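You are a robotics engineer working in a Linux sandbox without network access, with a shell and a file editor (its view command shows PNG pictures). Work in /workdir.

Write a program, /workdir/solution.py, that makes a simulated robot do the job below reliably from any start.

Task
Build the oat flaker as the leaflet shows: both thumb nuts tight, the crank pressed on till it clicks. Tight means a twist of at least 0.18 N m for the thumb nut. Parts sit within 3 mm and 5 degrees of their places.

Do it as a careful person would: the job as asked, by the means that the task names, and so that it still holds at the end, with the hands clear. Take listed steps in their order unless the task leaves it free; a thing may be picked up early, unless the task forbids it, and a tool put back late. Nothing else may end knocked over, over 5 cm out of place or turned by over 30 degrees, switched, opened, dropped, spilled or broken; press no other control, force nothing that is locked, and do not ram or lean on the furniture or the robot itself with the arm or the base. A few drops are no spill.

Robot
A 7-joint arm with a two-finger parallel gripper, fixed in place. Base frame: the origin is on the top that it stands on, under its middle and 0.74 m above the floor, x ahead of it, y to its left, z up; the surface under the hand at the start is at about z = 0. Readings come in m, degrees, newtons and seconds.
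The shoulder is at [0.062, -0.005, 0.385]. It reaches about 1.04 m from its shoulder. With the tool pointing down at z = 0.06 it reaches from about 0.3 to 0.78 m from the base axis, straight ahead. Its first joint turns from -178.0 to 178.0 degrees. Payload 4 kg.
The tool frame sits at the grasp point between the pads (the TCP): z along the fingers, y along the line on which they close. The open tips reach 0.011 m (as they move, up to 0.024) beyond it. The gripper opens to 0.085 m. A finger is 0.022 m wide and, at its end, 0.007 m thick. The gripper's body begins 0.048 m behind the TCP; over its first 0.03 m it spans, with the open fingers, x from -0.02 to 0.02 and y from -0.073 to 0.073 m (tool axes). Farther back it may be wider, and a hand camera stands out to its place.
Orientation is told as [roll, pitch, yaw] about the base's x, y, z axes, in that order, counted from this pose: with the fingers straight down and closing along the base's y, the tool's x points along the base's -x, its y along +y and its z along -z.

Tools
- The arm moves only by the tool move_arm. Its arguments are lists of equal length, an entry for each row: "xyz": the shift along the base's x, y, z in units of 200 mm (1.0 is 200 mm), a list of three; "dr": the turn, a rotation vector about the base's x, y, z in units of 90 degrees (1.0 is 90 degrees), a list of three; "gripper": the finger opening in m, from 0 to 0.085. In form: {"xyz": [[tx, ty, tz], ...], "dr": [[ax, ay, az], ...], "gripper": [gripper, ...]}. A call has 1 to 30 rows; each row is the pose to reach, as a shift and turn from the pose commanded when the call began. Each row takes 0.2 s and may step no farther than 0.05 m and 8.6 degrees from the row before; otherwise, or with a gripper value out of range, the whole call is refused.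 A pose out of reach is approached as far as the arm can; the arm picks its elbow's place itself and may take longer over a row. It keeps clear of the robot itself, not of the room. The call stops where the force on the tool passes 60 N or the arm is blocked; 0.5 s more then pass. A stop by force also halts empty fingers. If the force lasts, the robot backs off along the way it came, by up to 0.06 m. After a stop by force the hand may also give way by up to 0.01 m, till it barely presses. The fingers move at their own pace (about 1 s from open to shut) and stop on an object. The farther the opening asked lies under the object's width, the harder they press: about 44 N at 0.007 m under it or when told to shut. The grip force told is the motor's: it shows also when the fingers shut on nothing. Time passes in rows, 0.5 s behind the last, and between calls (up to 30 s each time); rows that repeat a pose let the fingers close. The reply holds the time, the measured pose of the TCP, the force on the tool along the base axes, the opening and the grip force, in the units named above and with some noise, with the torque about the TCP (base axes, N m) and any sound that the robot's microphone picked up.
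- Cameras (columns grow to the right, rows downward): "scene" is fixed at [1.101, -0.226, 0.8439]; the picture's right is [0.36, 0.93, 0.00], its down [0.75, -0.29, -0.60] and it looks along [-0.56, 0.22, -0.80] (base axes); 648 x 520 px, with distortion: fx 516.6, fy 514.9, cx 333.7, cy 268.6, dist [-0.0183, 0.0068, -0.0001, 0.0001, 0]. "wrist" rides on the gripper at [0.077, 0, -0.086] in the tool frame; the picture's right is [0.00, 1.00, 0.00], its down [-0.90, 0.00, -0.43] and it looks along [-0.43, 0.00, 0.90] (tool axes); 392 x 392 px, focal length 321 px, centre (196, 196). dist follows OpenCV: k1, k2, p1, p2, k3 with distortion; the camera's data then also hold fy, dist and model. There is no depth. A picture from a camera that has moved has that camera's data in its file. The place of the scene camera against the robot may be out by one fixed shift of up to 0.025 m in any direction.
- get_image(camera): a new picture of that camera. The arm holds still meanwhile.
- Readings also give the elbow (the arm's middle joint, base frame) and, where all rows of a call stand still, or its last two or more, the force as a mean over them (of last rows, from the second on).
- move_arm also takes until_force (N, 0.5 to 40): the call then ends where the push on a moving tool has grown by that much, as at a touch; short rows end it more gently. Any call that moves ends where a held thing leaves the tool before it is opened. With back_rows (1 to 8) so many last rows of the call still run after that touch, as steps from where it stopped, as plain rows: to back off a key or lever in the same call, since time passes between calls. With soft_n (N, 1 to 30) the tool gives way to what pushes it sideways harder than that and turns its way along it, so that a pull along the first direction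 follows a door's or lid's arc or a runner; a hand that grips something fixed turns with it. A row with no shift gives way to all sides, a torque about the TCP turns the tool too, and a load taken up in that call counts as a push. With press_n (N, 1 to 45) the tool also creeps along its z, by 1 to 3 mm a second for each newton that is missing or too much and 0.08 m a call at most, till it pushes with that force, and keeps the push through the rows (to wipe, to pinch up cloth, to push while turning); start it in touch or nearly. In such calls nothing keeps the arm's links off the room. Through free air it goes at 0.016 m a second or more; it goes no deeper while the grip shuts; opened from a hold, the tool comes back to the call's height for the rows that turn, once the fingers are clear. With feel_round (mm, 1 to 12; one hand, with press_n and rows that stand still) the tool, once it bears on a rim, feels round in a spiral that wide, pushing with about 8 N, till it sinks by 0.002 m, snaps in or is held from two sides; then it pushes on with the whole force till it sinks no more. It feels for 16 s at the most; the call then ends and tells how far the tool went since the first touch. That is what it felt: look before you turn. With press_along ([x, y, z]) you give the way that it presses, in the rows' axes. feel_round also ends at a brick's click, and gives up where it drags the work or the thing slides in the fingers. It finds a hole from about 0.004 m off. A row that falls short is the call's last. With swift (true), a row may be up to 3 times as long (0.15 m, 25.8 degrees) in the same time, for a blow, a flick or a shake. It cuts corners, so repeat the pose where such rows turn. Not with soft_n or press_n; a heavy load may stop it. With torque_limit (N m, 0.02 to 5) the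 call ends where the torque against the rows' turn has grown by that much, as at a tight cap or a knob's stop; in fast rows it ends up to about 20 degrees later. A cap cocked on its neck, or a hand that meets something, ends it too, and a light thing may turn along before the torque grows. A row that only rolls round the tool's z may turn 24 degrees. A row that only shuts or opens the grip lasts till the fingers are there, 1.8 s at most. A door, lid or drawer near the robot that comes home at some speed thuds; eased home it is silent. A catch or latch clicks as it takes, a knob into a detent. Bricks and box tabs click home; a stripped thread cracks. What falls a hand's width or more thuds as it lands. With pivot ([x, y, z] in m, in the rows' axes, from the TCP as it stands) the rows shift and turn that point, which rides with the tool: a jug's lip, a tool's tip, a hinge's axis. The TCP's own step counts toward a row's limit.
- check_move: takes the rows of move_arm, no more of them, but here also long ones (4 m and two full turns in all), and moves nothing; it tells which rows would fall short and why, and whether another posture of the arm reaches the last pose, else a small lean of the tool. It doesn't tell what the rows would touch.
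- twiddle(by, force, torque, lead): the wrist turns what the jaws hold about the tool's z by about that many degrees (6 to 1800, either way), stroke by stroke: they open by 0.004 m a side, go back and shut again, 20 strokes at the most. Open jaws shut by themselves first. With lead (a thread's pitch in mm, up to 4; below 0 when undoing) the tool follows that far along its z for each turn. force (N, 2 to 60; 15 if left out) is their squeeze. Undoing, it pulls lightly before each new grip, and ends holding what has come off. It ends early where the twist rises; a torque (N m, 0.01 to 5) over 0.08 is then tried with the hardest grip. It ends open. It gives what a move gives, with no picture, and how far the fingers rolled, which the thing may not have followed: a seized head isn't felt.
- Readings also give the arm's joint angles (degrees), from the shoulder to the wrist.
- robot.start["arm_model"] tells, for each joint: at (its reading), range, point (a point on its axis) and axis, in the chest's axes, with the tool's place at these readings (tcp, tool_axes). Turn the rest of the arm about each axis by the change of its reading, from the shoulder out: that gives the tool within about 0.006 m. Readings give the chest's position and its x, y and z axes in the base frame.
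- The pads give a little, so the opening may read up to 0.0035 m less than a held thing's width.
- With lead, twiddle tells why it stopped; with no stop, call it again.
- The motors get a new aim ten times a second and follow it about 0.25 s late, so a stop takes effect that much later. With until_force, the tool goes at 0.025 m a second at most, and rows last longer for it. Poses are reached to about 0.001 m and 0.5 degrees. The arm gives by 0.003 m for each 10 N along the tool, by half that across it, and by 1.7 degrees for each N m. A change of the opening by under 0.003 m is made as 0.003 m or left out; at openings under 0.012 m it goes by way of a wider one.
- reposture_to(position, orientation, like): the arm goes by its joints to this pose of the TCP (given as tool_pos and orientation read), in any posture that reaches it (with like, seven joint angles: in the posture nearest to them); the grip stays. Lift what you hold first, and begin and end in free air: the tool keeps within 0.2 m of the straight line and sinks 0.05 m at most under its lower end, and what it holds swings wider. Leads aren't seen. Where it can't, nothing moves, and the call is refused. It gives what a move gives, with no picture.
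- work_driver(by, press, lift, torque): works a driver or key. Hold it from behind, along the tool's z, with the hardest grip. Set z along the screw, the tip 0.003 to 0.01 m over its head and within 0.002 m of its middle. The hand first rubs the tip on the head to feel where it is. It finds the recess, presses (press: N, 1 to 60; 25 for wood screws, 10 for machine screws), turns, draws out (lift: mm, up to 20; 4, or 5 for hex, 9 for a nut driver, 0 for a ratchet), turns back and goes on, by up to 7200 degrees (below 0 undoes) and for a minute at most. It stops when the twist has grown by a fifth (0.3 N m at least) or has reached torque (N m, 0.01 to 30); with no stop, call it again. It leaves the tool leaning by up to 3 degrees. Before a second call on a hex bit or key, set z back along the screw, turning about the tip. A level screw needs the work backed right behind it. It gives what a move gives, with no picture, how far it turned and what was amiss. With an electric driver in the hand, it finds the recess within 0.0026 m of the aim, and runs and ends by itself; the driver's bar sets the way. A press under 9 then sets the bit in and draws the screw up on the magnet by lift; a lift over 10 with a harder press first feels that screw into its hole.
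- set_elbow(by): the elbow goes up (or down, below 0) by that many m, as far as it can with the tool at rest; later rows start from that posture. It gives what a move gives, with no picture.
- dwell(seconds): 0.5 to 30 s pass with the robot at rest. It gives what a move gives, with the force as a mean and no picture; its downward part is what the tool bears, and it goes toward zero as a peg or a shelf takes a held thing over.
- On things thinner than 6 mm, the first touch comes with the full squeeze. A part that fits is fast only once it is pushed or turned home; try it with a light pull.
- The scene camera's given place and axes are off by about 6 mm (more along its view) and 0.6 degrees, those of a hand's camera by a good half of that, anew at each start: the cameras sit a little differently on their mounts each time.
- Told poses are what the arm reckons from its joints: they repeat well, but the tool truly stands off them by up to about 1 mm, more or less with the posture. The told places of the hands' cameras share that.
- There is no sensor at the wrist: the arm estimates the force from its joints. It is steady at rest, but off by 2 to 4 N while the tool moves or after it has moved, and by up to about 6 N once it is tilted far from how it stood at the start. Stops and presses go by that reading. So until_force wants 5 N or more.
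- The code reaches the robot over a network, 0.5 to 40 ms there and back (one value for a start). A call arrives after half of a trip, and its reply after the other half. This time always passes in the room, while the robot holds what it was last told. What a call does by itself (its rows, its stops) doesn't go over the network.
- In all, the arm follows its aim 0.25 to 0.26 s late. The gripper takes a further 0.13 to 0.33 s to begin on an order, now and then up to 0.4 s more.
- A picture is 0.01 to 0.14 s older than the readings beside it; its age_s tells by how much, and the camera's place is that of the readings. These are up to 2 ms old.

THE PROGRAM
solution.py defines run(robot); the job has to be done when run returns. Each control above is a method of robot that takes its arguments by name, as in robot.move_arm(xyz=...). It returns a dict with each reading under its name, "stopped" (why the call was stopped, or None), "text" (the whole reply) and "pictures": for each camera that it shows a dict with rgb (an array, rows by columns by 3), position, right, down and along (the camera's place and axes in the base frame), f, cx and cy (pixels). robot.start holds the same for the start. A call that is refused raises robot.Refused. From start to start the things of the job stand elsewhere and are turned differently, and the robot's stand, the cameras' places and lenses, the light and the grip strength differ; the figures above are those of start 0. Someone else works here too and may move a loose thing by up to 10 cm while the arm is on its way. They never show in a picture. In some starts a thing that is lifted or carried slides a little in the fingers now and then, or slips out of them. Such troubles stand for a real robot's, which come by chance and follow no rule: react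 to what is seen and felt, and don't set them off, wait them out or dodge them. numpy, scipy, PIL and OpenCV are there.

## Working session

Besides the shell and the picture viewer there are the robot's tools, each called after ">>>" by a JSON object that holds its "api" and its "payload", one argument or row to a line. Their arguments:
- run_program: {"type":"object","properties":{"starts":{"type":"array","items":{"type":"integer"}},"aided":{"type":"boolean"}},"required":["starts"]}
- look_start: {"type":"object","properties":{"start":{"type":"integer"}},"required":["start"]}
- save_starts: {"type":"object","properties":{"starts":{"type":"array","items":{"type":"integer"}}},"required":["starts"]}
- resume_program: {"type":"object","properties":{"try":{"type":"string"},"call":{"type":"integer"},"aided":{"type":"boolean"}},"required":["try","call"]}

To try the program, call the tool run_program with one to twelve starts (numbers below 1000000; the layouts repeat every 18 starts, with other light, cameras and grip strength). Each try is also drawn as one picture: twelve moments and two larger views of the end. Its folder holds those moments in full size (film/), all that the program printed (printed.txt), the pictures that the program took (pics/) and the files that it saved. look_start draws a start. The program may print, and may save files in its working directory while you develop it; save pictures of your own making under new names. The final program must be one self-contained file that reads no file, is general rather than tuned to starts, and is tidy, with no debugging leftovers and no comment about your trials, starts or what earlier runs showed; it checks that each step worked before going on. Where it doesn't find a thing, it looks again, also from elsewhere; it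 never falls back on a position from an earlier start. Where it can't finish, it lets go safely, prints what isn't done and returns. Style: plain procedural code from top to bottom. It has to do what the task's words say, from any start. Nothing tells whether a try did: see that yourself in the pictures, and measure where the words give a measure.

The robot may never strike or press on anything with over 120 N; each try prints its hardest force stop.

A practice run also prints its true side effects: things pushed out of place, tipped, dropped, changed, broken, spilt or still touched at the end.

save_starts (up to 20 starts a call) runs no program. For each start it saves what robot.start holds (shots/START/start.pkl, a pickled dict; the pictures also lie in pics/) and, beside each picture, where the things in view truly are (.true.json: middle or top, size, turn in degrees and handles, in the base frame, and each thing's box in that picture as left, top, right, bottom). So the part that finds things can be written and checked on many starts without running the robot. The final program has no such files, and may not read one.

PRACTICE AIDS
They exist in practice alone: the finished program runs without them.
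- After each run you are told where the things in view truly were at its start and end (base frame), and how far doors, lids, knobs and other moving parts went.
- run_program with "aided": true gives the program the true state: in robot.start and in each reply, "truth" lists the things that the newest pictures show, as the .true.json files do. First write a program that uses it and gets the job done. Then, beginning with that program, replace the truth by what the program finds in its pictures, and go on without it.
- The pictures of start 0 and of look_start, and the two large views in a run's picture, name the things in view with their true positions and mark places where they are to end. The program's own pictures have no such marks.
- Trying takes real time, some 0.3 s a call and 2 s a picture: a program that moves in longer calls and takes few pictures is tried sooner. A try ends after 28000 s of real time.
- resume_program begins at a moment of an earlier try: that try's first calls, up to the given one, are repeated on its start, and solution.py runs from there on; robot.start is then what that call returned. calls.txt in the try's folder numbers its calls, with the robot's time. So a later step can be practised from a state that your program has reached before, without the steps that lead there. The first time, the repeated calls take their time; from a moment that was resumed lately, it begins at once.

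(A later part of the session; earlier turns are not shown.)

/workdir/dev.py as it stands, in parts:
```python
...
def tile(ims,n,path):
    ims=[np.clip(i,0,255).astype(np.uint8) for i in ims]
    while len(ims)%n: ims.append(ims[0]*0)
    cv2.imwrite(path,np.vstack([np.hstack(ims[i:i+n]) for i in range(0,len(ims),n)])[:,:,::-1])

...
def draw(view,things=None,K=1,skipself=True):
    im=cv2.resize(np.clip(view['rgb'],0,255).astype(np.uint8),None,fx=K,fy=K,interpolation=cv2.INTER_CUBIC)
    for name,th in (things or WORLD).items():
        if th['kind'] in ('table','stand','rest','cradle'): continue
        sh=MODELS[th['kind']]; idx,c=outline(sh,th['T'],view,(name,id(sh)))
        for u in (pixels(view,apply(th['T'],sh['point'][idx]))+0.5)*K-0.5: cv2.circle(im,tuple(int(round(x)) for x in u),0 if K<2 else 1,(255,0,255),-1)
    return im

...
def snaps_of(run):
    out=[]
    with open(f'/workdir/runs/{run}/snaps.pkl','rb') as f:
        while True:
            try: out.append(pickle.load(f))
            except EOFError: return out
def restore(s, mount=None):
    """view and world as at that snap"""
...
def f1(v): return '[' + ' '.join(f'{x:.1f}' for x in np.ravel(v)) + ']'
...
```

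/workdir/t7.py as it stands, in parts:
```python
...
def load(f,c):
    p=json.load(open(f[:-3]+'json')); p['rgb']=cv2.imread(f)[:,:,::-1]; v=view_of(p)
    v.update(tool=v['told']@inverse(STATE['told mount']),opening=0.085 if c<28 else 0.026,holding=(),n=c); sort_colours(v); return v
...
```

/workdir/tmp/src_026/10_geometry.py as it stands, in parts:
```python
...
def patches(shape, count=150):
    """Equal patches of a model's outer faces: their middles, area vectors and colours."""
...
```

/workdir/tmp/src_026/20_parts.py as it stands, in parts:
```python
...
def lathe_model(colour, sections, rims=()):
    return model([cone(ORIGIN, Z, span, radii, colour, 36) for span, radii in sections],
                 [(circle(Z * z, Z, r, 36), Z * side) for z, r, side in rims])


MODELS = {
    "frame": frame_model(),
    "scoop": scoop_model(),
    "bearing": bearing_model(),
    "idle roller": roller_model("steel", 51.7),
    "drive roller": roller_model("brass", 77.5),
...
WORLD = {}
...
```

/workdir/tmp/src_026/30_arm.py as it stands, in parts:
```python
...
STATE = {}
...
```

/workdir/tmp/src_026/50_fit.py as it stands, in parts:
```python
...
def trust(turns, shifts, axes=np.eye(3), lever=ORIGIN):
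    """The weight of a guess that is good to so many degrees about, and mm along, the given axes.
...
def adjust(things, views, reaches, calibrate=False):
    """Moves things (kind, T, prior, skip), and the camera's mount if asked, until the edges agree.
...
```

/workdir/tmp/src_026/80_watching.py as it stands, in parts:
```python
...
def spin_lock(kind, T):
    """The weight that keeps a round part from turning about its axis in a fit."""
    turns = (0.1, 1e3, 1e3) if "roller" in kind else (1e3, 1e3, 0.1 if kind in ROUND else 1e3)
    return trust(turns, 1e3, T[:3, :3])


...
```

View /workdir/tmp/v1.png

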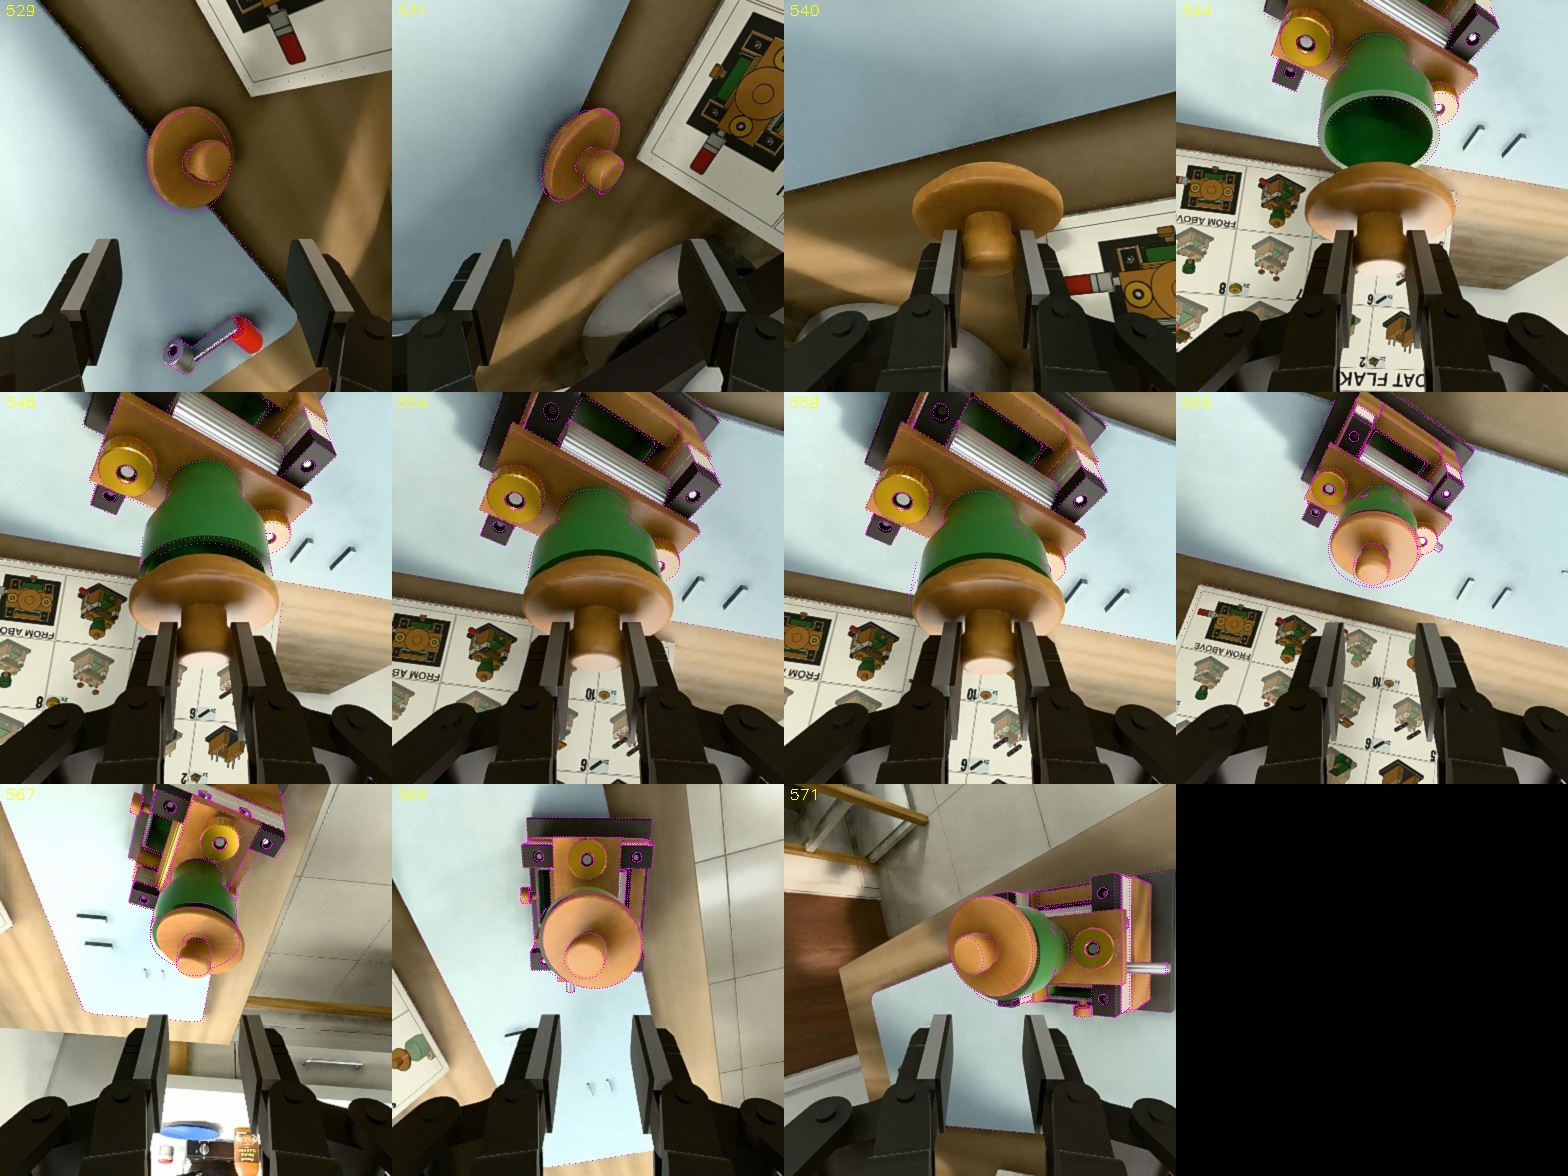

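View /workdir/tmp/v.png

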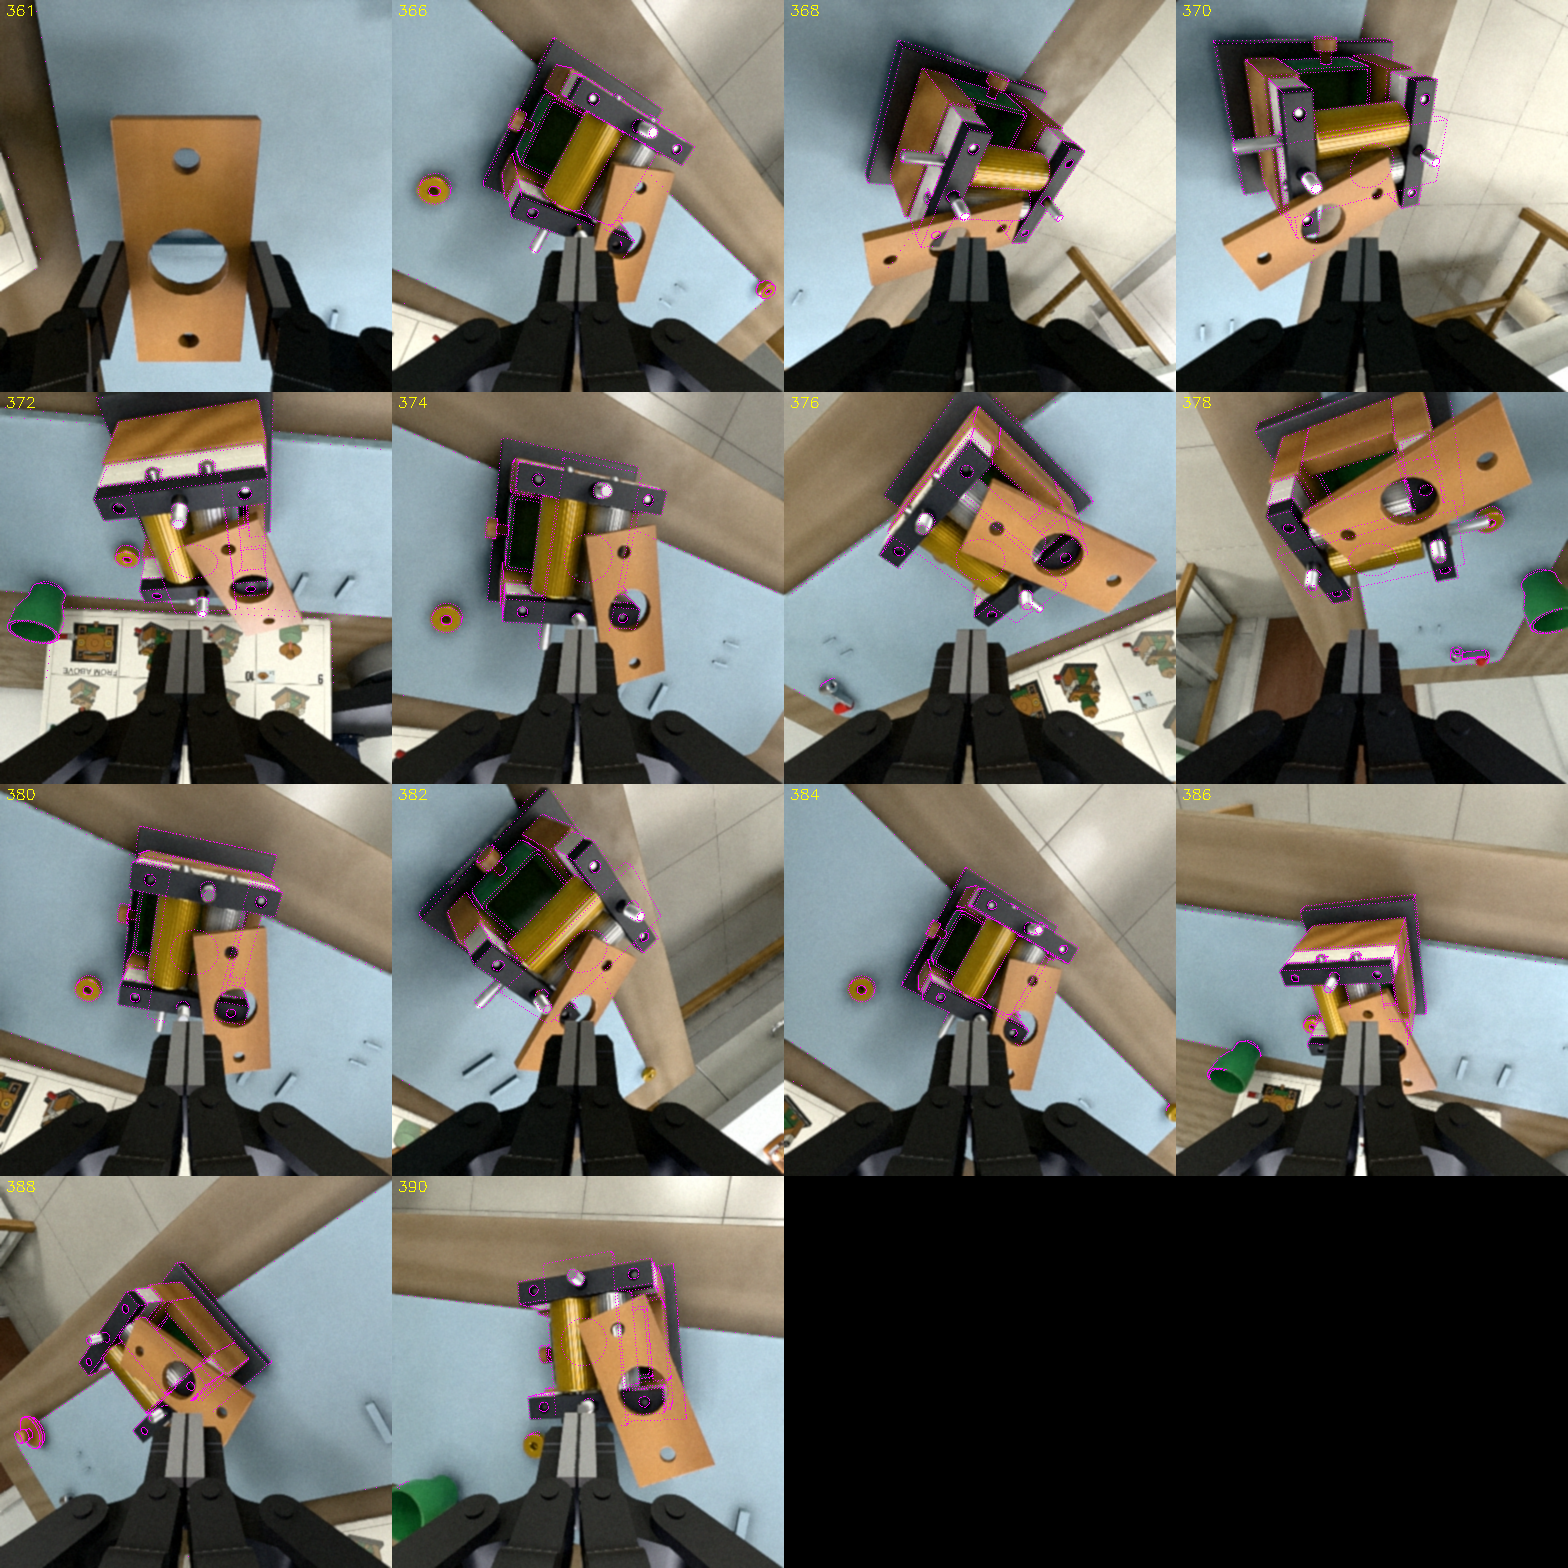

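```bash
cd /workdir && cat src/40_camera.py src/50_fit.py
```

```text
# ---------------------------------------------------------------- pictures

def camera_pose(picture):
    axes = np.c_[picture["right"], picture["down"], picture["along"]]
    return pose(picture["position"], Rotation.from_matrix(axes).as_matrix())


def view_of(picture):
    rgb = cv2.GaussianBlur(picture["rgb"].astype(np.float32), (0, 0), 0.6)
    return {"told": camera_pose(picture), "rgb": rgb, "f": picture["f"],
            "centre": np.array([picture["cx"], picture["cy"]]) - 0.5, "size": np.array(rgb.shape[1::-1])}


def ramp(value, zero, one):
    return np.clip((value - zero) / (one - zero), 0, 1)


def board_places(view):
    """Where on the board's plane each pixel's ray ends, in the board's own frame."""
    eye = inverse(WORLD["board"]["T"]) @ eye_of(view)
    uv = np.stack(np.meshgrid(*map(np.arange, view["size"])), -1)
    rays = np.dstack([(uv - view["centre"]) / view["f"], np.ones(uv.shape[:2])]) @ eye[:3, :3].T
    return eye[:2, 3] + rays[..., :2] * (eye[2, 3] - BOARD_TOP) / np.maximum(-rays[..., 2:], 0.05)


def board_tones(view, tones):
    """The board's own colour round each pixel of a view: it tells the light that falls there."""
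    grid = np.mgrid[-0.4:0.4:81j, -0.1:0.1:21j, BOARD_TOP:BOARD_TOP:1j].reshape(3, -1).T
    grid = apply(WORLD["board"]["T"], grid)
    uv = pixels(view, grid)
    found = sample(tones, uv[None])[0]
    tint = found[:, :2] - found[:, 1:]
    good = in_picture(view, uv) & ~covered(view, grid, ("board",))
    known = STATE.setdefault("board tones", [])
    usual = np.median(known or (found[good] if good.any() else tones.reshape(-1, 3)), axis=0)
    good &= np.abs(tint - (usual[:2] - usual[1:])).max(1) < 0.13
    if good.sum() < 15:
        return usual
    known.append(np.median(found[good], axis=0))
    good &= found[:, 1] > known[-1][1] - 0.7
    cells = np.pad(np.where(good[:, None], found, np.nan).reshape(81, 21, 3), ((5, 5), (5, 5), (0, 0)), constant_values=np.nan)
    windows = np.lib.stride_tricks.sliding_window_view(cells, (11, 11), (0, 1)).reshape(81, 21, 3, -1)
    local = np.nanmedian(np.concatenate([windows, np.tile(known[-1][:, None], (81, 21, 1, 12))], axis=3), axis=3)
    return sample(local.astype(np.float32), np.clip((board_places(view) + (0.4, 0.1)) / 0.01, 0, (80, 20))[..., ::-1])


def sort_colours(view):
    """How well each pixel suits each colour, judged against the board's blue; one map below the other."""
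    tones = np.log(view["rgb"] + 10)
    red, light, blue = (tones - board_tones(view, tones)).transpose(2, 0, 1)
    orange, yellow, warm = red - light, light - blue, red - blue
    green = ramp(yellow - orange, 0.07, 0.2) * ramp(orange, 0.16, 0.08)
    woody = ramp(orange - 0.1 * yellow, 0.28, 0.34)
    grey = ramp(warm, 0.44, 0.34) * (1 - green)
    glare = ramp(view["rgb"][..., 0], 232, 246) * ramp(warm, 0.27, 0.35)
    ripple = cv2.morphologyEx(np.float32(light), cv2.MORPH_GRADIENT, np.ones((3, 3)))
    fluted = ramp(cv2.medianBlur(cv2.erode(cv2.blur(ripple, (3, 3)), np.ones((5, 5))), 5), 0.035, 0.07)
    maps = {"wood": woody * ramp(orange, 0.85, 0.7),
            "brass": (1 - woody) * ramp(orange, 0.1, 0.2)
            * np.maximum(glare, ramp(warm, 0.33, 0.43) * ramp(light + warm, 0.42, 0.68)),
            "green": green,
            "red": ramp(orange, 0.68, 0.9),
            "white": grey * ramp(warm, 0.1, 0.19) * ramp(light, -0.6, -0.25),
            "steel": grey * ramp(warm + 0.1 * np.clip(light, 0, 0.3) + 0.06 * fluted, 0.035, 0.095) * ramp(light, -0.9, -0.5),
            "black": ramp(warm, 0.52, 0.38) * (1 - green) * ramp(light - 2 * np.clip(warm, -0.05, 0.1), -0.55, -0.85),
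            "board": ramp(warm, 0.16, 0.06) * (1 - green) * ramp(light, -1.2, -0.8)}
    view["colours"] = np.vstack([maps[name] for name in COLOURS]).astype(np.float32)
    view["on board"] = np.float32((np.abs(board_places(view)) < (0.422, 0.114)).all(-1))


def snap():
    """A wrist picture, with where the tool stood for it."""
    view = view_of(STATE["robot"].get_image(camera="wrist")["pictures"]["wrist"])
    view.update(tool=view["told"] @ inverse(STATE["told mount"]), opening=width(), holding=())
    if STATE["held"]:
        view["holding"] = ((MODELS[STATE["held"]["kind"]], view["tool"] @ STATE["held"]["grip"]),)
    sort_colours(view)
    return view


def eye_of(view):
    return view["tool"] @ STATE["mount"] if "tool" in view else view["told"]


def project(view, points):
    """Pixels of points that are given in the camera's frame."""
    return points[..., :2] / np.maximum(points[..., 2:], 1e-3) * view["f"] + view["centre"]


def pixels(view, points):
    return project(view, apply(inverse(eye_of(view)), points))


def sample(image, uv, method=cv2.INTER_LINEAR):
    uv = np.clip(uv, -1e4, 1e4).astype(np.float32)
    return cv2.remap(image, uv[..., 0], uv[..., 1], method)


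def in_picture(view, uv, border=3):
    return ((uv > border) & (uv < view["size"] - 1 - border)).all(-1)


def board_in_scene(view):
    """The board's rough pose: the rectangle that is bluest against its surroundings, seen from above."""
    cell = 0.005
    xs = np.arange(-1.1, 1.1, cell)
    grid = np.stack(list(np.meshgrid(xs, xs)) + [np.full((len(xs), len(xs)), BOARD_TOP)], -1)
    uv = pixels(view, grid)
    rgb = sample(view["rgb"], uv) + 8
    seen = in_picture(view, uv).astype(np.float32)
    blue = np.clip(np.log(rgb[..., 2] / rgb[..., 0]), -0.5, 0.25) * seen
    best = (-np.inf, None)
    for yaw in range(0, 180, 2):
        warp = cv2.getRotationMatrix2D((len(xs) / 2, len(xs) / 2), yaw, 1)
        sums = [[cv2.boxFilter(cv2.warpAffine(a, warp, a.shape), -1, size, normalize=False, borderType=cv2.BORDER_CONSTANT)
                 for size in ((173, 49), (187, 63))] for a in (blue, seen)]
        (inner, outer), (inner_seen, outer_seen) = sums
        score = (inner / (inner_seen + 800) - (outer - inner) / (outer_seen - inner_seen + 300)) * np.sqrt(inner_seen + 1)
        row, column = np.unravel_index(score.argmax(), score.shape)
        if score[row, column] > best[0]:
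            at = cv2.invertAffineTransform(warp) @ (column, row, 1) * cell + xs[0]
            best = (score[row, column], pose((*at, 0), spin(Z, yaw)))
    return best[1]


def hidden(points, eye, skip=()):
    """Which of the points the known things hide from an eye."""
    result = np.zeros(len(points), bool)
    for name, thing in WORLD.items():
        if name not in skip and thing["kind"] not in ("table", "rest", "cradle", "room", "unknown"):
            back = inverse(thing["T"])
            swell = -0.7 * MM if thing["kind"] == "board" else 0.4 * MM
            result |= blocked(MODELS[thing["kind"]], apply(back, points), apply(back, eye), swell)
    return result


def viewpoints(target, reach, slant, apart, skip):
    """Tool poses from which the camera sees a target at a distance and slant, the handiest first.

    Directions within 35 degrees of those in `apart` count as less good."""
    leans = [np.eye(3)] + [spin(heading(a), tilt) for tilt in (15, 28, 42) for a in range(0, 360, 45)]
    turns = np.array([lean @ spin(Z, yaw) @ TOOL_DOWN for lean in leans for yaw in range(0, 360, 20)])
    ray = STATE["mount"][:3, :3] @ unit([0, -0.1, 1])
    tools = np.tile(np.eye(4), (len(turns), 1, 1))
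    tools[:, :3, :3] = turns
    tools[:, :3, 3] = target - turns @ (STATE["mount"][:3, 3] + reach * ray)
    rays = turns @ ray
    q, ok = postures(tools)
    cost = (np.abs(np.degrees(np.arccos(-rays[:, 2])) - slant) / 15) ** 2 + 0.7 * np.abs(q - joints()).max(1)
    for other in apart:
        cost += 4 * np.maximum(0, 1 - np.degrees(np.arccos(np.clip(rays @ unit(other), -1, 1))) / 35)
    spots = target + 0.02 * np.array([ORIGIN, X, -X, Y, -Y])
    found = []
    for i in np.flatnonzero(ok)[np.argsort(cost[ok])]:
        if len(found) >= 3 and cost[i] > sorted(c for c, _ in found)[2]:
            break
        if clearance(carried(tools[i], width()), limit=0.02) > 0.015 and links_clear(q[i]):
            found.append((cost[i] + 8 * hidden(spots, apply(tools[i], STATE["mount"][:3, 3]), skip).mean(), i))
    return [tools[i] for _, i in sorted(found)[:3]]


def look(target, reach, slant, earlier=(), skip=()):
    """A picture of a target, from another side than the earlier views. None if no place serves."""
    apart, stops = [target - eye_of(view)[:3, 3] for view in earlier], STATE["stops"]
    for scale in (1, 1.25, 1.6):
        for T in viewpoints(target, reach * scale, slant, apart, skip):
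            if travel(T):
                return snap()
            if STATE["stops"] > stops:
                return None
    return None


# ---------------------------------------------------------------- fitting outlines

EDGE_LOSS = 0.1  # pixels by which blur draws a contour in


def covered(view, points, skip=()):
    """Which points are out of sight behind the known things, the fingers or what they hold."""
    eye = eye_of(view)[:3, 3]
    result = hidden(points, eye, skip)
    for shape, T in ((hand_shape(view["opening"])["model"], view["tool"]),) + view["holding"]:
        if id(shape) not in skip:
            result |= blocked(shape, apply(inverse(T), points), apply(inverse(T), eye), 1.2 * MM)
    return result


def outline(shape, T, view, skip):
    """The indices of a model's edge samples that a view shows, and which lie on its contour."""
    eye = apply(inverse(T), eye_of(view)[:3, 3])
    first, second = [((eye - shape["point"]) * shape[side]).sum(1) > 0 for side in ("first", "second")]
    index = np.flatnonzero(np.where(shape["crease"], first | second, first != second))
    index = index[in_picture(view, pixels(view, apply(T, shape["point"][index])), 5)]
    index = index[~blocked(shape, shape["point"][index], eye, -0.3 * MM)]
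    index = index[~covered(view, apply(T, shape["point"][index]), skip)]
    return index, ((first != second) | shape["rim"])[index]


def edge_offsets(shape, T, view, seen, reach):
    """How far (pixels) the picture's edges lie off a model's, with weights and derivatives.

    The derivatives are by the thing's pose and by the camera's mount."""
    index, contour = seen
    eye = eye_of(view)
    points = apply(inverse(eye) @ T, shape["point"][index])
    uv = project(view, points)
    if reach > 2:
        reach = round(reach * np.clip(0.33 / points[:, 2].mean(), 1, 2))
    along = project(view, apply(inverse(eye) @ T, shape["point"][index] + MM * shape["tangent"][index])) - uv
    length = np.linalg.norm(along, axis=1) * points[:, 2] / (view["f"] * MM)
    along = unit(along)
    across = np.c_[-along[:, 1], along[:, 0]]
    outward = shape["point"][index] + MM * (shape["first"][index] + shape["second"][index])
    across[((project(view, apply(inverse(eye) @ T, outward)) - uv) * across).sum(1) < 0] *= -1
    steps = np.arange(-2 * reach - 1, 2 * reach + 1.1, 0.5)
    rows = uv[:, None] + steps[:, None] * across[:, None]
    profile = sum(sample(view["rgb"], rows + k * along[:, None], cv2.INTER_CUBIC) for k in (-1, 0, 1)).clip(0) / 3 + 10
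    usual = profile.mean(1, keepdims=True)
    profile = 16 * np.sqrt(profile) if reach > 1.5 else 5.7 * np.sqrt(usual) * (profile / usual) ** 1.4
    slope = np.linalg.norm(profile[:, 2:] - profile[:, :-2], axis=2)
    left, middle, right = slope[:, :-2], slope[:, 1:-1], slope[:, 2:]
    peaks = (middle > left) * (middle >= right) * middle * np.exp(-0.5 * (steps[2:-2] / reach) ** 2)
    suits = np.ones_like(peaks)
    if reach > 1.5:
        rows = np.clip(rows[:, 2:-2], 3, view["size"] - 4) + shape["colour"][index, None, None] * (0, view["size"][1])
        inner, outer = [sample(view["colours"], rows + side * across[:, None]) for side in (-2.5, 2.5)]
        suits = 0.1 + np.clip(inner - outer, 0, 0.9) * (contour & ~shape["rim"][index])[:, None]
    best = np.arange(len(index)), (peaks * suits).argmax(1)
    bend = np.minimum(left[best] - 2 * middle[best] + right[best], -1e-6)
    offset = steps[2:-2][best[1]] + np.clip(0.25 * (left[best] - right[best]) / bend, -0.5, 0.5)
    offset += EDGE_LOSS * (contour & ~shape["rim"][index])
    worth = np.where(contour, 1, 0.3) * np.minimum(length, 1)
    strength = (peaks[best] > 0) * middle[best] ** 2 / (middle[best] ** 2 + 10 ** 2)
    weight = worth * strength * suits[best] / (1 + (offset / (0.6 * reach)) ** 2) ** 2
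    local = np.c_[across, -(across * points[:, :2]).sum(1) / points[:, 2]] * view["f"] / points[:, 2:]
    world = local @ eye[:3, :3].T
    return {"offset": offset, "weight": weight, "total": worth.sum(),
            "met": worth @ (ramp(np.abs(offset), 1.5, 0.6) * ramp(middle[best], 2, 7) * (peaks[best] > 0)),
            "by pose": np.c_[np.cross(shape["point"][index] @ T[:3, :3].T, world), world],
            "by mount": -np.c_[np.cross(points, local), local]}


def trust(turns, shifts, axes=np.eye(3), lever=ORIGIN):
    """The weight of a guess that is good to so many degrees about, and mm along, the given axes.

    The shifts are those of the point at `lever` from the thing's origin."""
    spread = np.r_[np.radians(np.broadcast_to(turns, 3)), np.broadcast_to(shifts, 3) * MM]
    both = np.kron(np.eye(2), axes)
    both[:3, 3:] = np.cross(np.eye(3), lever) @ axes
    return both @ np.diag(spread ** -2.0) @ both.T


def adjust(things, views, reaches, calibrate=False):
    """Moves things (kind, T, prior, skip), and the camera's mount if asked, until the edges agree.

    Each view may stand a little off its told place. Notes the share of each contour that was met."""
    slack = np.zeros((len(views), 3))
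    guesses = [thing["T"] for thing in things]
    first = 6 + slack.size
    for count, reach in enumerate(reaches):
        H = np.diag(np.r_[np.zeros(6), np.full(slack.size, (0.6 * MM) ** -2), np.zeros(6 * len(things))])
        H[:6, :6] = trust(1, 5) if calibrate else trust(1e-5, 1e-5)
        b = -H.diagonal() * np.r_[np.zeros(6), slack.ravel(), np.zeros(6 * len(things))]
        for k, thing in enumerate(things):
            shape, own = MODELS[thing["kind"]], slice(first + 6 * k, first + 6 * k + 6)
            H[own, own], b[own] = thing["prior"], thing["prior"] @ difference(guesses[k], thing["T"])
            if count % 3 == 0:
                thing["seen"] = [outline(shape, thing["T"], view, thing["skip"]) for view in views]
            met = total = 0
            for j, (view, seen) in enumerate(zip(views, thing["seen"])):
                if len(seen[0]):
                    e = edge_offsets(shape, shifted(thing["T"], slack[j]), view, seen, reach)
                    J = np.c_[e["by mount"], e["by pose"][:, 3:], e["by pose"]]
                    columns = np.r_[0:6, 6 + 3 * j:9 + 3 * j, own]
                    H[np.ix_(columns, columns)] += (J.T * e["weight"]) @ J
                    b[columns] += (J.T * e["weight"]) @ e["offset"]
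                    met, total = met + e["met"], total + e["total"]
            thing["met"] = met / (total + 3)
        step = np.linalg.solve(H, b)
        slack += step[6:first].reshape(-1, 3)
        if calibrate:
            STATE["mount"] = STATE["mount"] @ nudged(pose(), step[:6])
        for thing, own in zip(things, step[first:].reshape(-1, 6)):
            thing["T"] = nudged(thing["T"], own)


def colouring(kind, T, views, skip):
    """How far the faces of a model that the views show have its main colour, from 0 to 1."""
    shape = MODELS[kind]
    main = shape["patches"][2] == COLOURS.index(MAIN_COLOUR.get(kind, "board" if kind == "board" else "white"))
    points, areas, colours = [rows[main] for rows in shape["patches"]]
    good = total = 0
    for view in views:
        eye = apply(inverse(T), eye_of(view)[:3, 3])
        uv = pixels(view, apply(T, points))
        size = (unit(eye - points) * unit(areas)).sum(1).clip(0) * in_picture(view, uv)
        size *= ~blocked(shape, points, eye, -0.3 * MM) & ~covered(view, apply(T, points), skip)
        good += size @ sample(view["colours"], (uv + colours[:, None] * (0, view["size"][1]))[None])[0]
        total += size.sum()
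    return (good + 0.4) / (total + 1)


def fit(kind, T, views, skip=(), prior=trust(10, 10), reaches=(6, 4, 3, 2, 2, 1.5, 1.5, 1, 1)):
    """Fits a model to the views: its pose, and how well edges and colours agree, from 0 to 1."""
    thing = {"kind": kind, "T": T, "prior": prior, "skip": skip}
    adjust([thing], views, reaches)
    return thing["T"], thing["met"] * min(1, 0.2 + 2 * colouring(kind, thing["T"], views, skip))


def calibrate(views, names):
    """Finds how the camera truly sits on the hand, together with the poses of the named things."""
    things = [dict(WORLD[name], prior=LEVEL if name == "board" else trust(5, 8), skip=(name,)) for name in names]
    adjust(things, views, (8, 6, 5, 4, 3, 2, 2, 1.5, 1.5, 1.5, 1, 1, 1), calibrate=True)
    for name, thing in zip(names, things):
        WORLD[name]["T"] = thing["T"]
```

```bash
cd /workdir && python - <<'E'
import cv2,glob,numpy as np
fs=[glob.glob(f'runs/026_start47/d0{n}_*grip.jpg')[0] for n in (540,544,548)]+[sorted(glob.glob('runs/026_start46/d0*grip.jpg'))[-5]]
print(fs)
ims=[cv2.resize(cv2.imread(f)[290:620,220:580],None,fx=2,fy=2,interpolation=cv2.INTER_CUBIC) for f in fs]
cv2.imwrite('tmp/v.png',np.vstack([np.hstack(ims[:2]),np.hstack(ims[2:])]))
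E
grep -h -A12 "INSTALL lid" runs/02[56]_*/log.txt | grep "plan\|grip q" | awk '/plan/{printf "\n%s %s %s ", $10,$11,$12$13$14} /grip/{printf "%s ", $4}'
```

```text
['runs/026_start47/d0540_5_grip.jpg', 'runs/026_start47/d0544_6_grip.jpg', 'runs/026_start47/d0548_8_grip.jpg', 'runs/026_start46/d0508_7_grip.jpg']

-4.0 42.5] dir[0.00.0-10.0] q=0.80 q=0.71 q=0.76 
0.0 42.5] dir[0.00.0-10.0] q=0.73 q=0.76 q=0.73 
-5.3 42.2] dir[0.05.0-8.7] q=0.53 q=0.54 q=0.55 
0.0 42.5] dir[0.00.0-10.0] q=0.80 q=0.75 q=0.72 
-4.5 41.9] dir[0.02.6-9.7] q=0.69 q=0.72 q=0.70 
-4.5 41.9] dir[0.02.6-9.7] q=0.83 q=0.82 q=0.78 
0.0 42.5] dir[0.00.0-10.0] q=0.73 q=0.73 q=0.72 
-8.4 40.9] dir[0.02.6-9.7] 
-5.3 42.2] dir[0.05.0-8.7] q=0.84 
-4.5 41.9] dir[0.02.6-9.7] q=0.82 q=0.79 q=0.78 
0.0 42.5] dir[0.00.0-10.0] q=0.77 q=0.76 q=0.78 
-4.5 41.9] dir[0.02.6-9.7] q=0.65 q=0.72 q=0.70 
-5.3 42.2] dir[0.05.0-8.7] q=0.48 q=0.43 q=0.46 
0.0 42.5] dir[0.00.0-10.0] q=0.77 q=0.74 q=0.71 
-8.8 40.2] dir[0.05.0-8.7] q=0.93 q=0.87 q=0.88 
```

View /workdir/tmp/v.png

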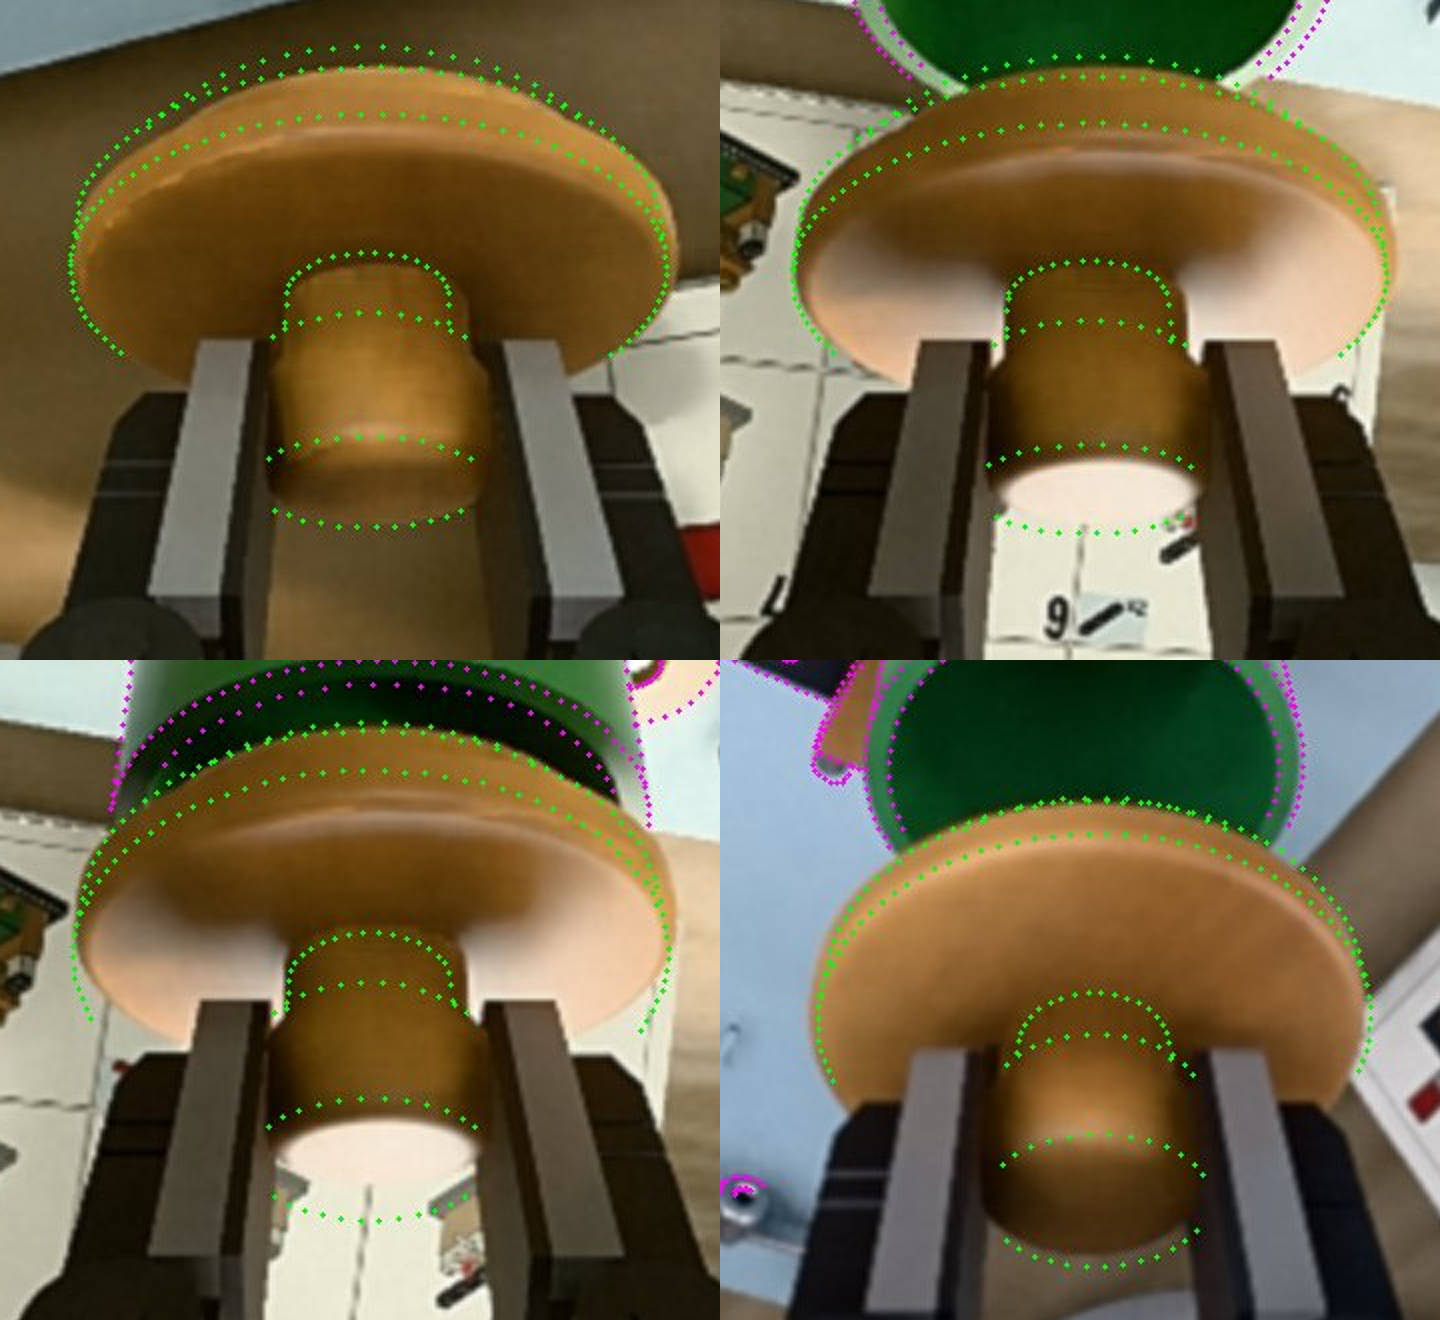

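```bash
cd /workdir && python - <<'E'
import json
for t in json.load(open('shots/0/pics/000_scene.true.json'))['things']: print(t['name'],t.get('size'))
E
cat > t34.py <<'E'
exec(open('dev.py').read())
import sys
if not os.path.exists('tmp/lidset.pkl'):
    out=[]
    for r in sorted(glob.glob('runs/02[56]_*')):
        S=snaps_of(os.path.basename(r)); k=0
        for s in S:
            if s['held'] and s['held']['kind']=='lid':
                k+=1
                if k in (1,3): out.append(('hand',s))
        near=[s for s in S if 'lid' in s['world'] and not s['held'] and len(s['seated'])>=11 and 'lid' not in s['seated']]
        out+=[('loose',s) for s in near[1:2]+near[-1:]]
    pickle.dump(out,open('tmp/lidset.pkl','wb'))
D=[]
for how,s in pickle.load(open('tmp/lidset.pkl','rb')):
    v=restore(s); T=v['holding'][0][1] if how=='hand' else WORLD['lid']['T']; v['holding']=()
    W={n:t for n,t in WORLD.items() if n in ('board',)}
    D.append([how,v,T,s['mount'],W])
print(len(D))
def lid(p):
    rp0,rp,h1,rd,h2,cd,cdz,rn,h3,rk,ck,ct,top,cb=p
    m=lathe_model("wood",(((0,h1),(rp0,rp)),((h1,h1+cb),(rd-cb,rd)),((h1+cb,h2-cdz),rd),((h2-cdz,h2),(rd,rd-cd)),((h2,h3),rn),((h3,h3+ck),(rn+0.2,rk)),((h3+ck,top-ct),rk),((top-ct,top),(rk,rk-ct))))
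    m['patches']=patches(m,150); return m
def score(m,keep=False):
    MODELS['lid']=m; qs=[]
    for d in D:
        how,v,T,mount,W=d; STATE['mount']=mount; WORLD.clear(); WORLD.update(W)
        th={'kind':'lid','T':T,'prior':trust(2,1.5)+spin_lock('lid',T),'skip':()}
        adjust([th],[v],(2,1.5,1) if not keep else (4,3,2,1.5,1,1)); qs.append(th['met'])
        if keep: d[2]=th['T']
    return np.array(qs)
q=score(MODELS['lid'],True); print('old',q.mean(),np.round(np.sort(q)[:8],2))
p=np.array([24.5,25,6,29.3,11,1,1,8.1,18,10.8,2,1.2,31,0.5]); best=score(lid(p),True).mean(); print(best,flush=True)
for step in (0.8,0.5,0.3):
    for i in range(len(p)):
        for sg in (1,-1):
            ok=False
            while True:
                c=p.copy(); c[i]+=sg*step
                if c[[5,6,10,11,13]].min()<0.15: break
                s=score(lid(c)).mean()
                if s>best+0.0007: p,best,ok=c,s,True
                else: break
            if ok: break
    q=score(lid(p),True); best=score(lid(p)).mean(); print(step,round(best,3),f1(p),np.round(np.sort(q)[:8],2),flush=True)
pickle.dump(p,open('tmp/lidp.pkl','wb'))
ims=[]
for how,v,T,mount,W in [d for d in D if d[0]=='hand'][3::4][:6]:
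    STATE['mount']=mount; ims.append(draw(v,{'lid':{'kind':'lid','T':T}},K=3)[430:930,330:870])
tile(ims,3,'tmp/v.png')
E
timeout 570 python t34.py
```

```text
flaker frame [0.14, 0.12, 0.124]
flake scoop [0.058, 0.103, 0.036]
bearing bar [0.016, 0.096, 0.021]
keeper bar [0.016, 0.096, 0.012]
bearing bar [0.016, 0.096, 0.021]
keeper bar [0.016, 0.096, 0.012]
drive roller [0.03, 0.03, 0.13]
idle roller [0.03, 0.03, 0.104]
bridge plate [0.112, 0.048, 0.008]
hopper [0.059, 0.059, 0.066]
hopper lid [0.059, 0.059, 0.031]
thumb nut [0.026, 0.026, 0.014]
thumb nut [0.026, 0.026, 0.014]
crank handle [0.07, 0.02, 0.053]
56
old 0.7275506357881067 [0.17 0.23 0.39 0.4  0.45 0.5  0.62 0.63]
0.71641559637778
0.8 0.763 [22.9 25.0 7.6 29.3 11.0 1.8 1.0 8.1 18.8 10.8 2.8 2.0 31.0 0.5] [0.17 0.23 0.51 0.51 0.55 0.6  0.61 0.63]
0.5 0.787 [21.9 25.0 7.6 29.3 10.0 1.8 1.0 8.1 18.8 10.8 2.8 2.0 31.0 0.5] [0.19 0.24 0.56 0.57 0.58 0.59 0.6  0.61]
0.3 0.787 [21.9 25.0 7.9 29.3 10.0 1.8 1.0 8.1 18.8 10.8 2.8 1.7 31.0 0.5] [0.19 0.23 0.58 0.59 0.6  0.61 0.61 0.62]
```

View /workdir/tmp/v.png

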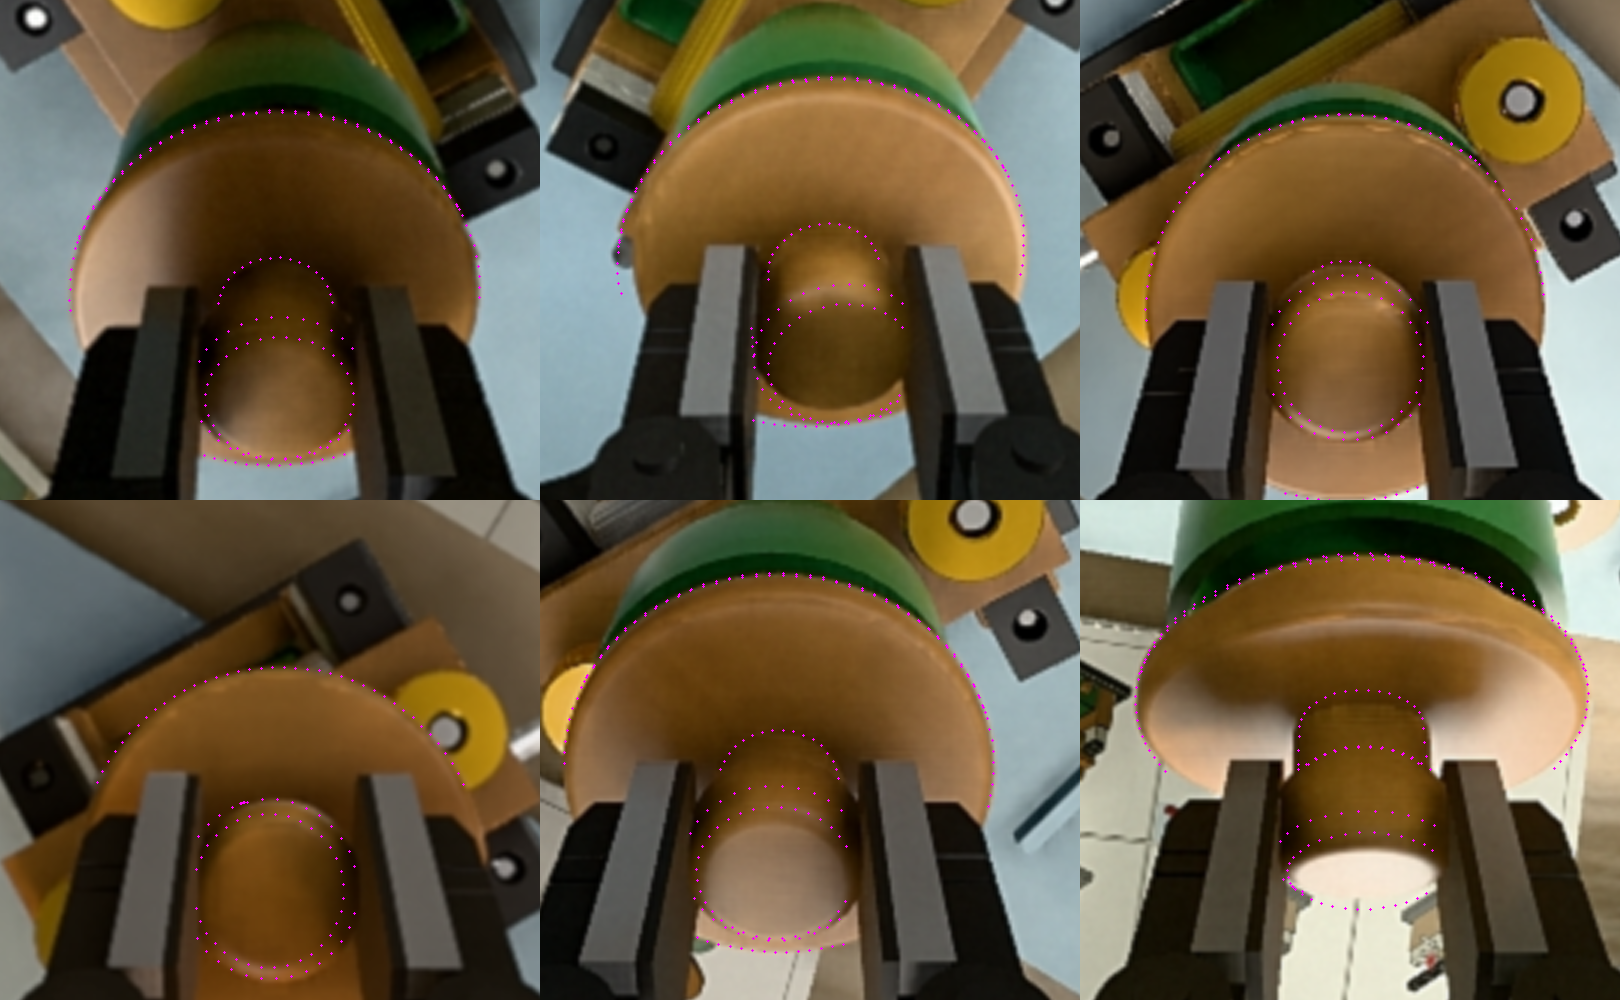

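```bash
cd /workdir && python - <<'E'
s=open('t34.py').read()
s=s[:s.index('p=np.array')]+'''
for secs in (
  (((0,6),25),((6,11),29.3),((11,19),8.1),((19,29.6),10.8),((29.6,31),(10.8,9.4))),
  (((0,6),(23.5,25)),((6,11),29.3),((11,19),8.1),((19,29.6),10.8),((29.6,31),(10.8,9.4))),
  (((0,6),(23.5,25)),((6,10),29.3),((10,11),(29.3,28)),((11,18),8.1),((18,20.5),(8.1,10.8)),((20.5,29.6),10.8),((29.6,31),(10.8,9.4))),
  (((0,6),(23.5,25)),((6,10.3),29.3),((10.3,19),8.1),((19,29.2),10.8),((29.2,31),(10.8,9))),
  (((0,6),(23.5,25)),((6,10.3),29.3),((10.3,19),8.1),((19,30.3),10.6)),
  ):
    m=lathe_model('wood',secs); m['patches']=patches(m,150); old=[d[2] for d in D]
    q=score(m,True); hand=np.array([d[0]=='hand' for d in D]); print(round(q[hand].mean(),3),round(q[~hand].mean(),3),np.round(np.sort(q)[:8],2),flush=True)
    for d,T in zip(D,old): d[2]=T
'''
open('t34b.py','w').write(s)
E
timeout 500 python t34b.py
```

```text
56
old 0.7275506357881067 [0.17 0.23 0.39 0.4  0.45 0.5  0.62 0.63]
0.706 0.796 [0.2  0.24 0.4  0.48 0.52 0.52 0.63 0.65]
0.723 0.796 [0.2  0.24 0.55 0.59 0.61 0.63 0.63 0.65]
0.689 0.757 [0.19 0.22 0.49 0.56 0.6  0.61 0.61 0.63]
0.728 0.795 [0.21 0.25 0.52 0.55 0.57 0.58 0.64 0.65]
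0.734 0.773 [0.19 0.24 0.55 0.55 0.55 0.56 0.66 0.67]
```

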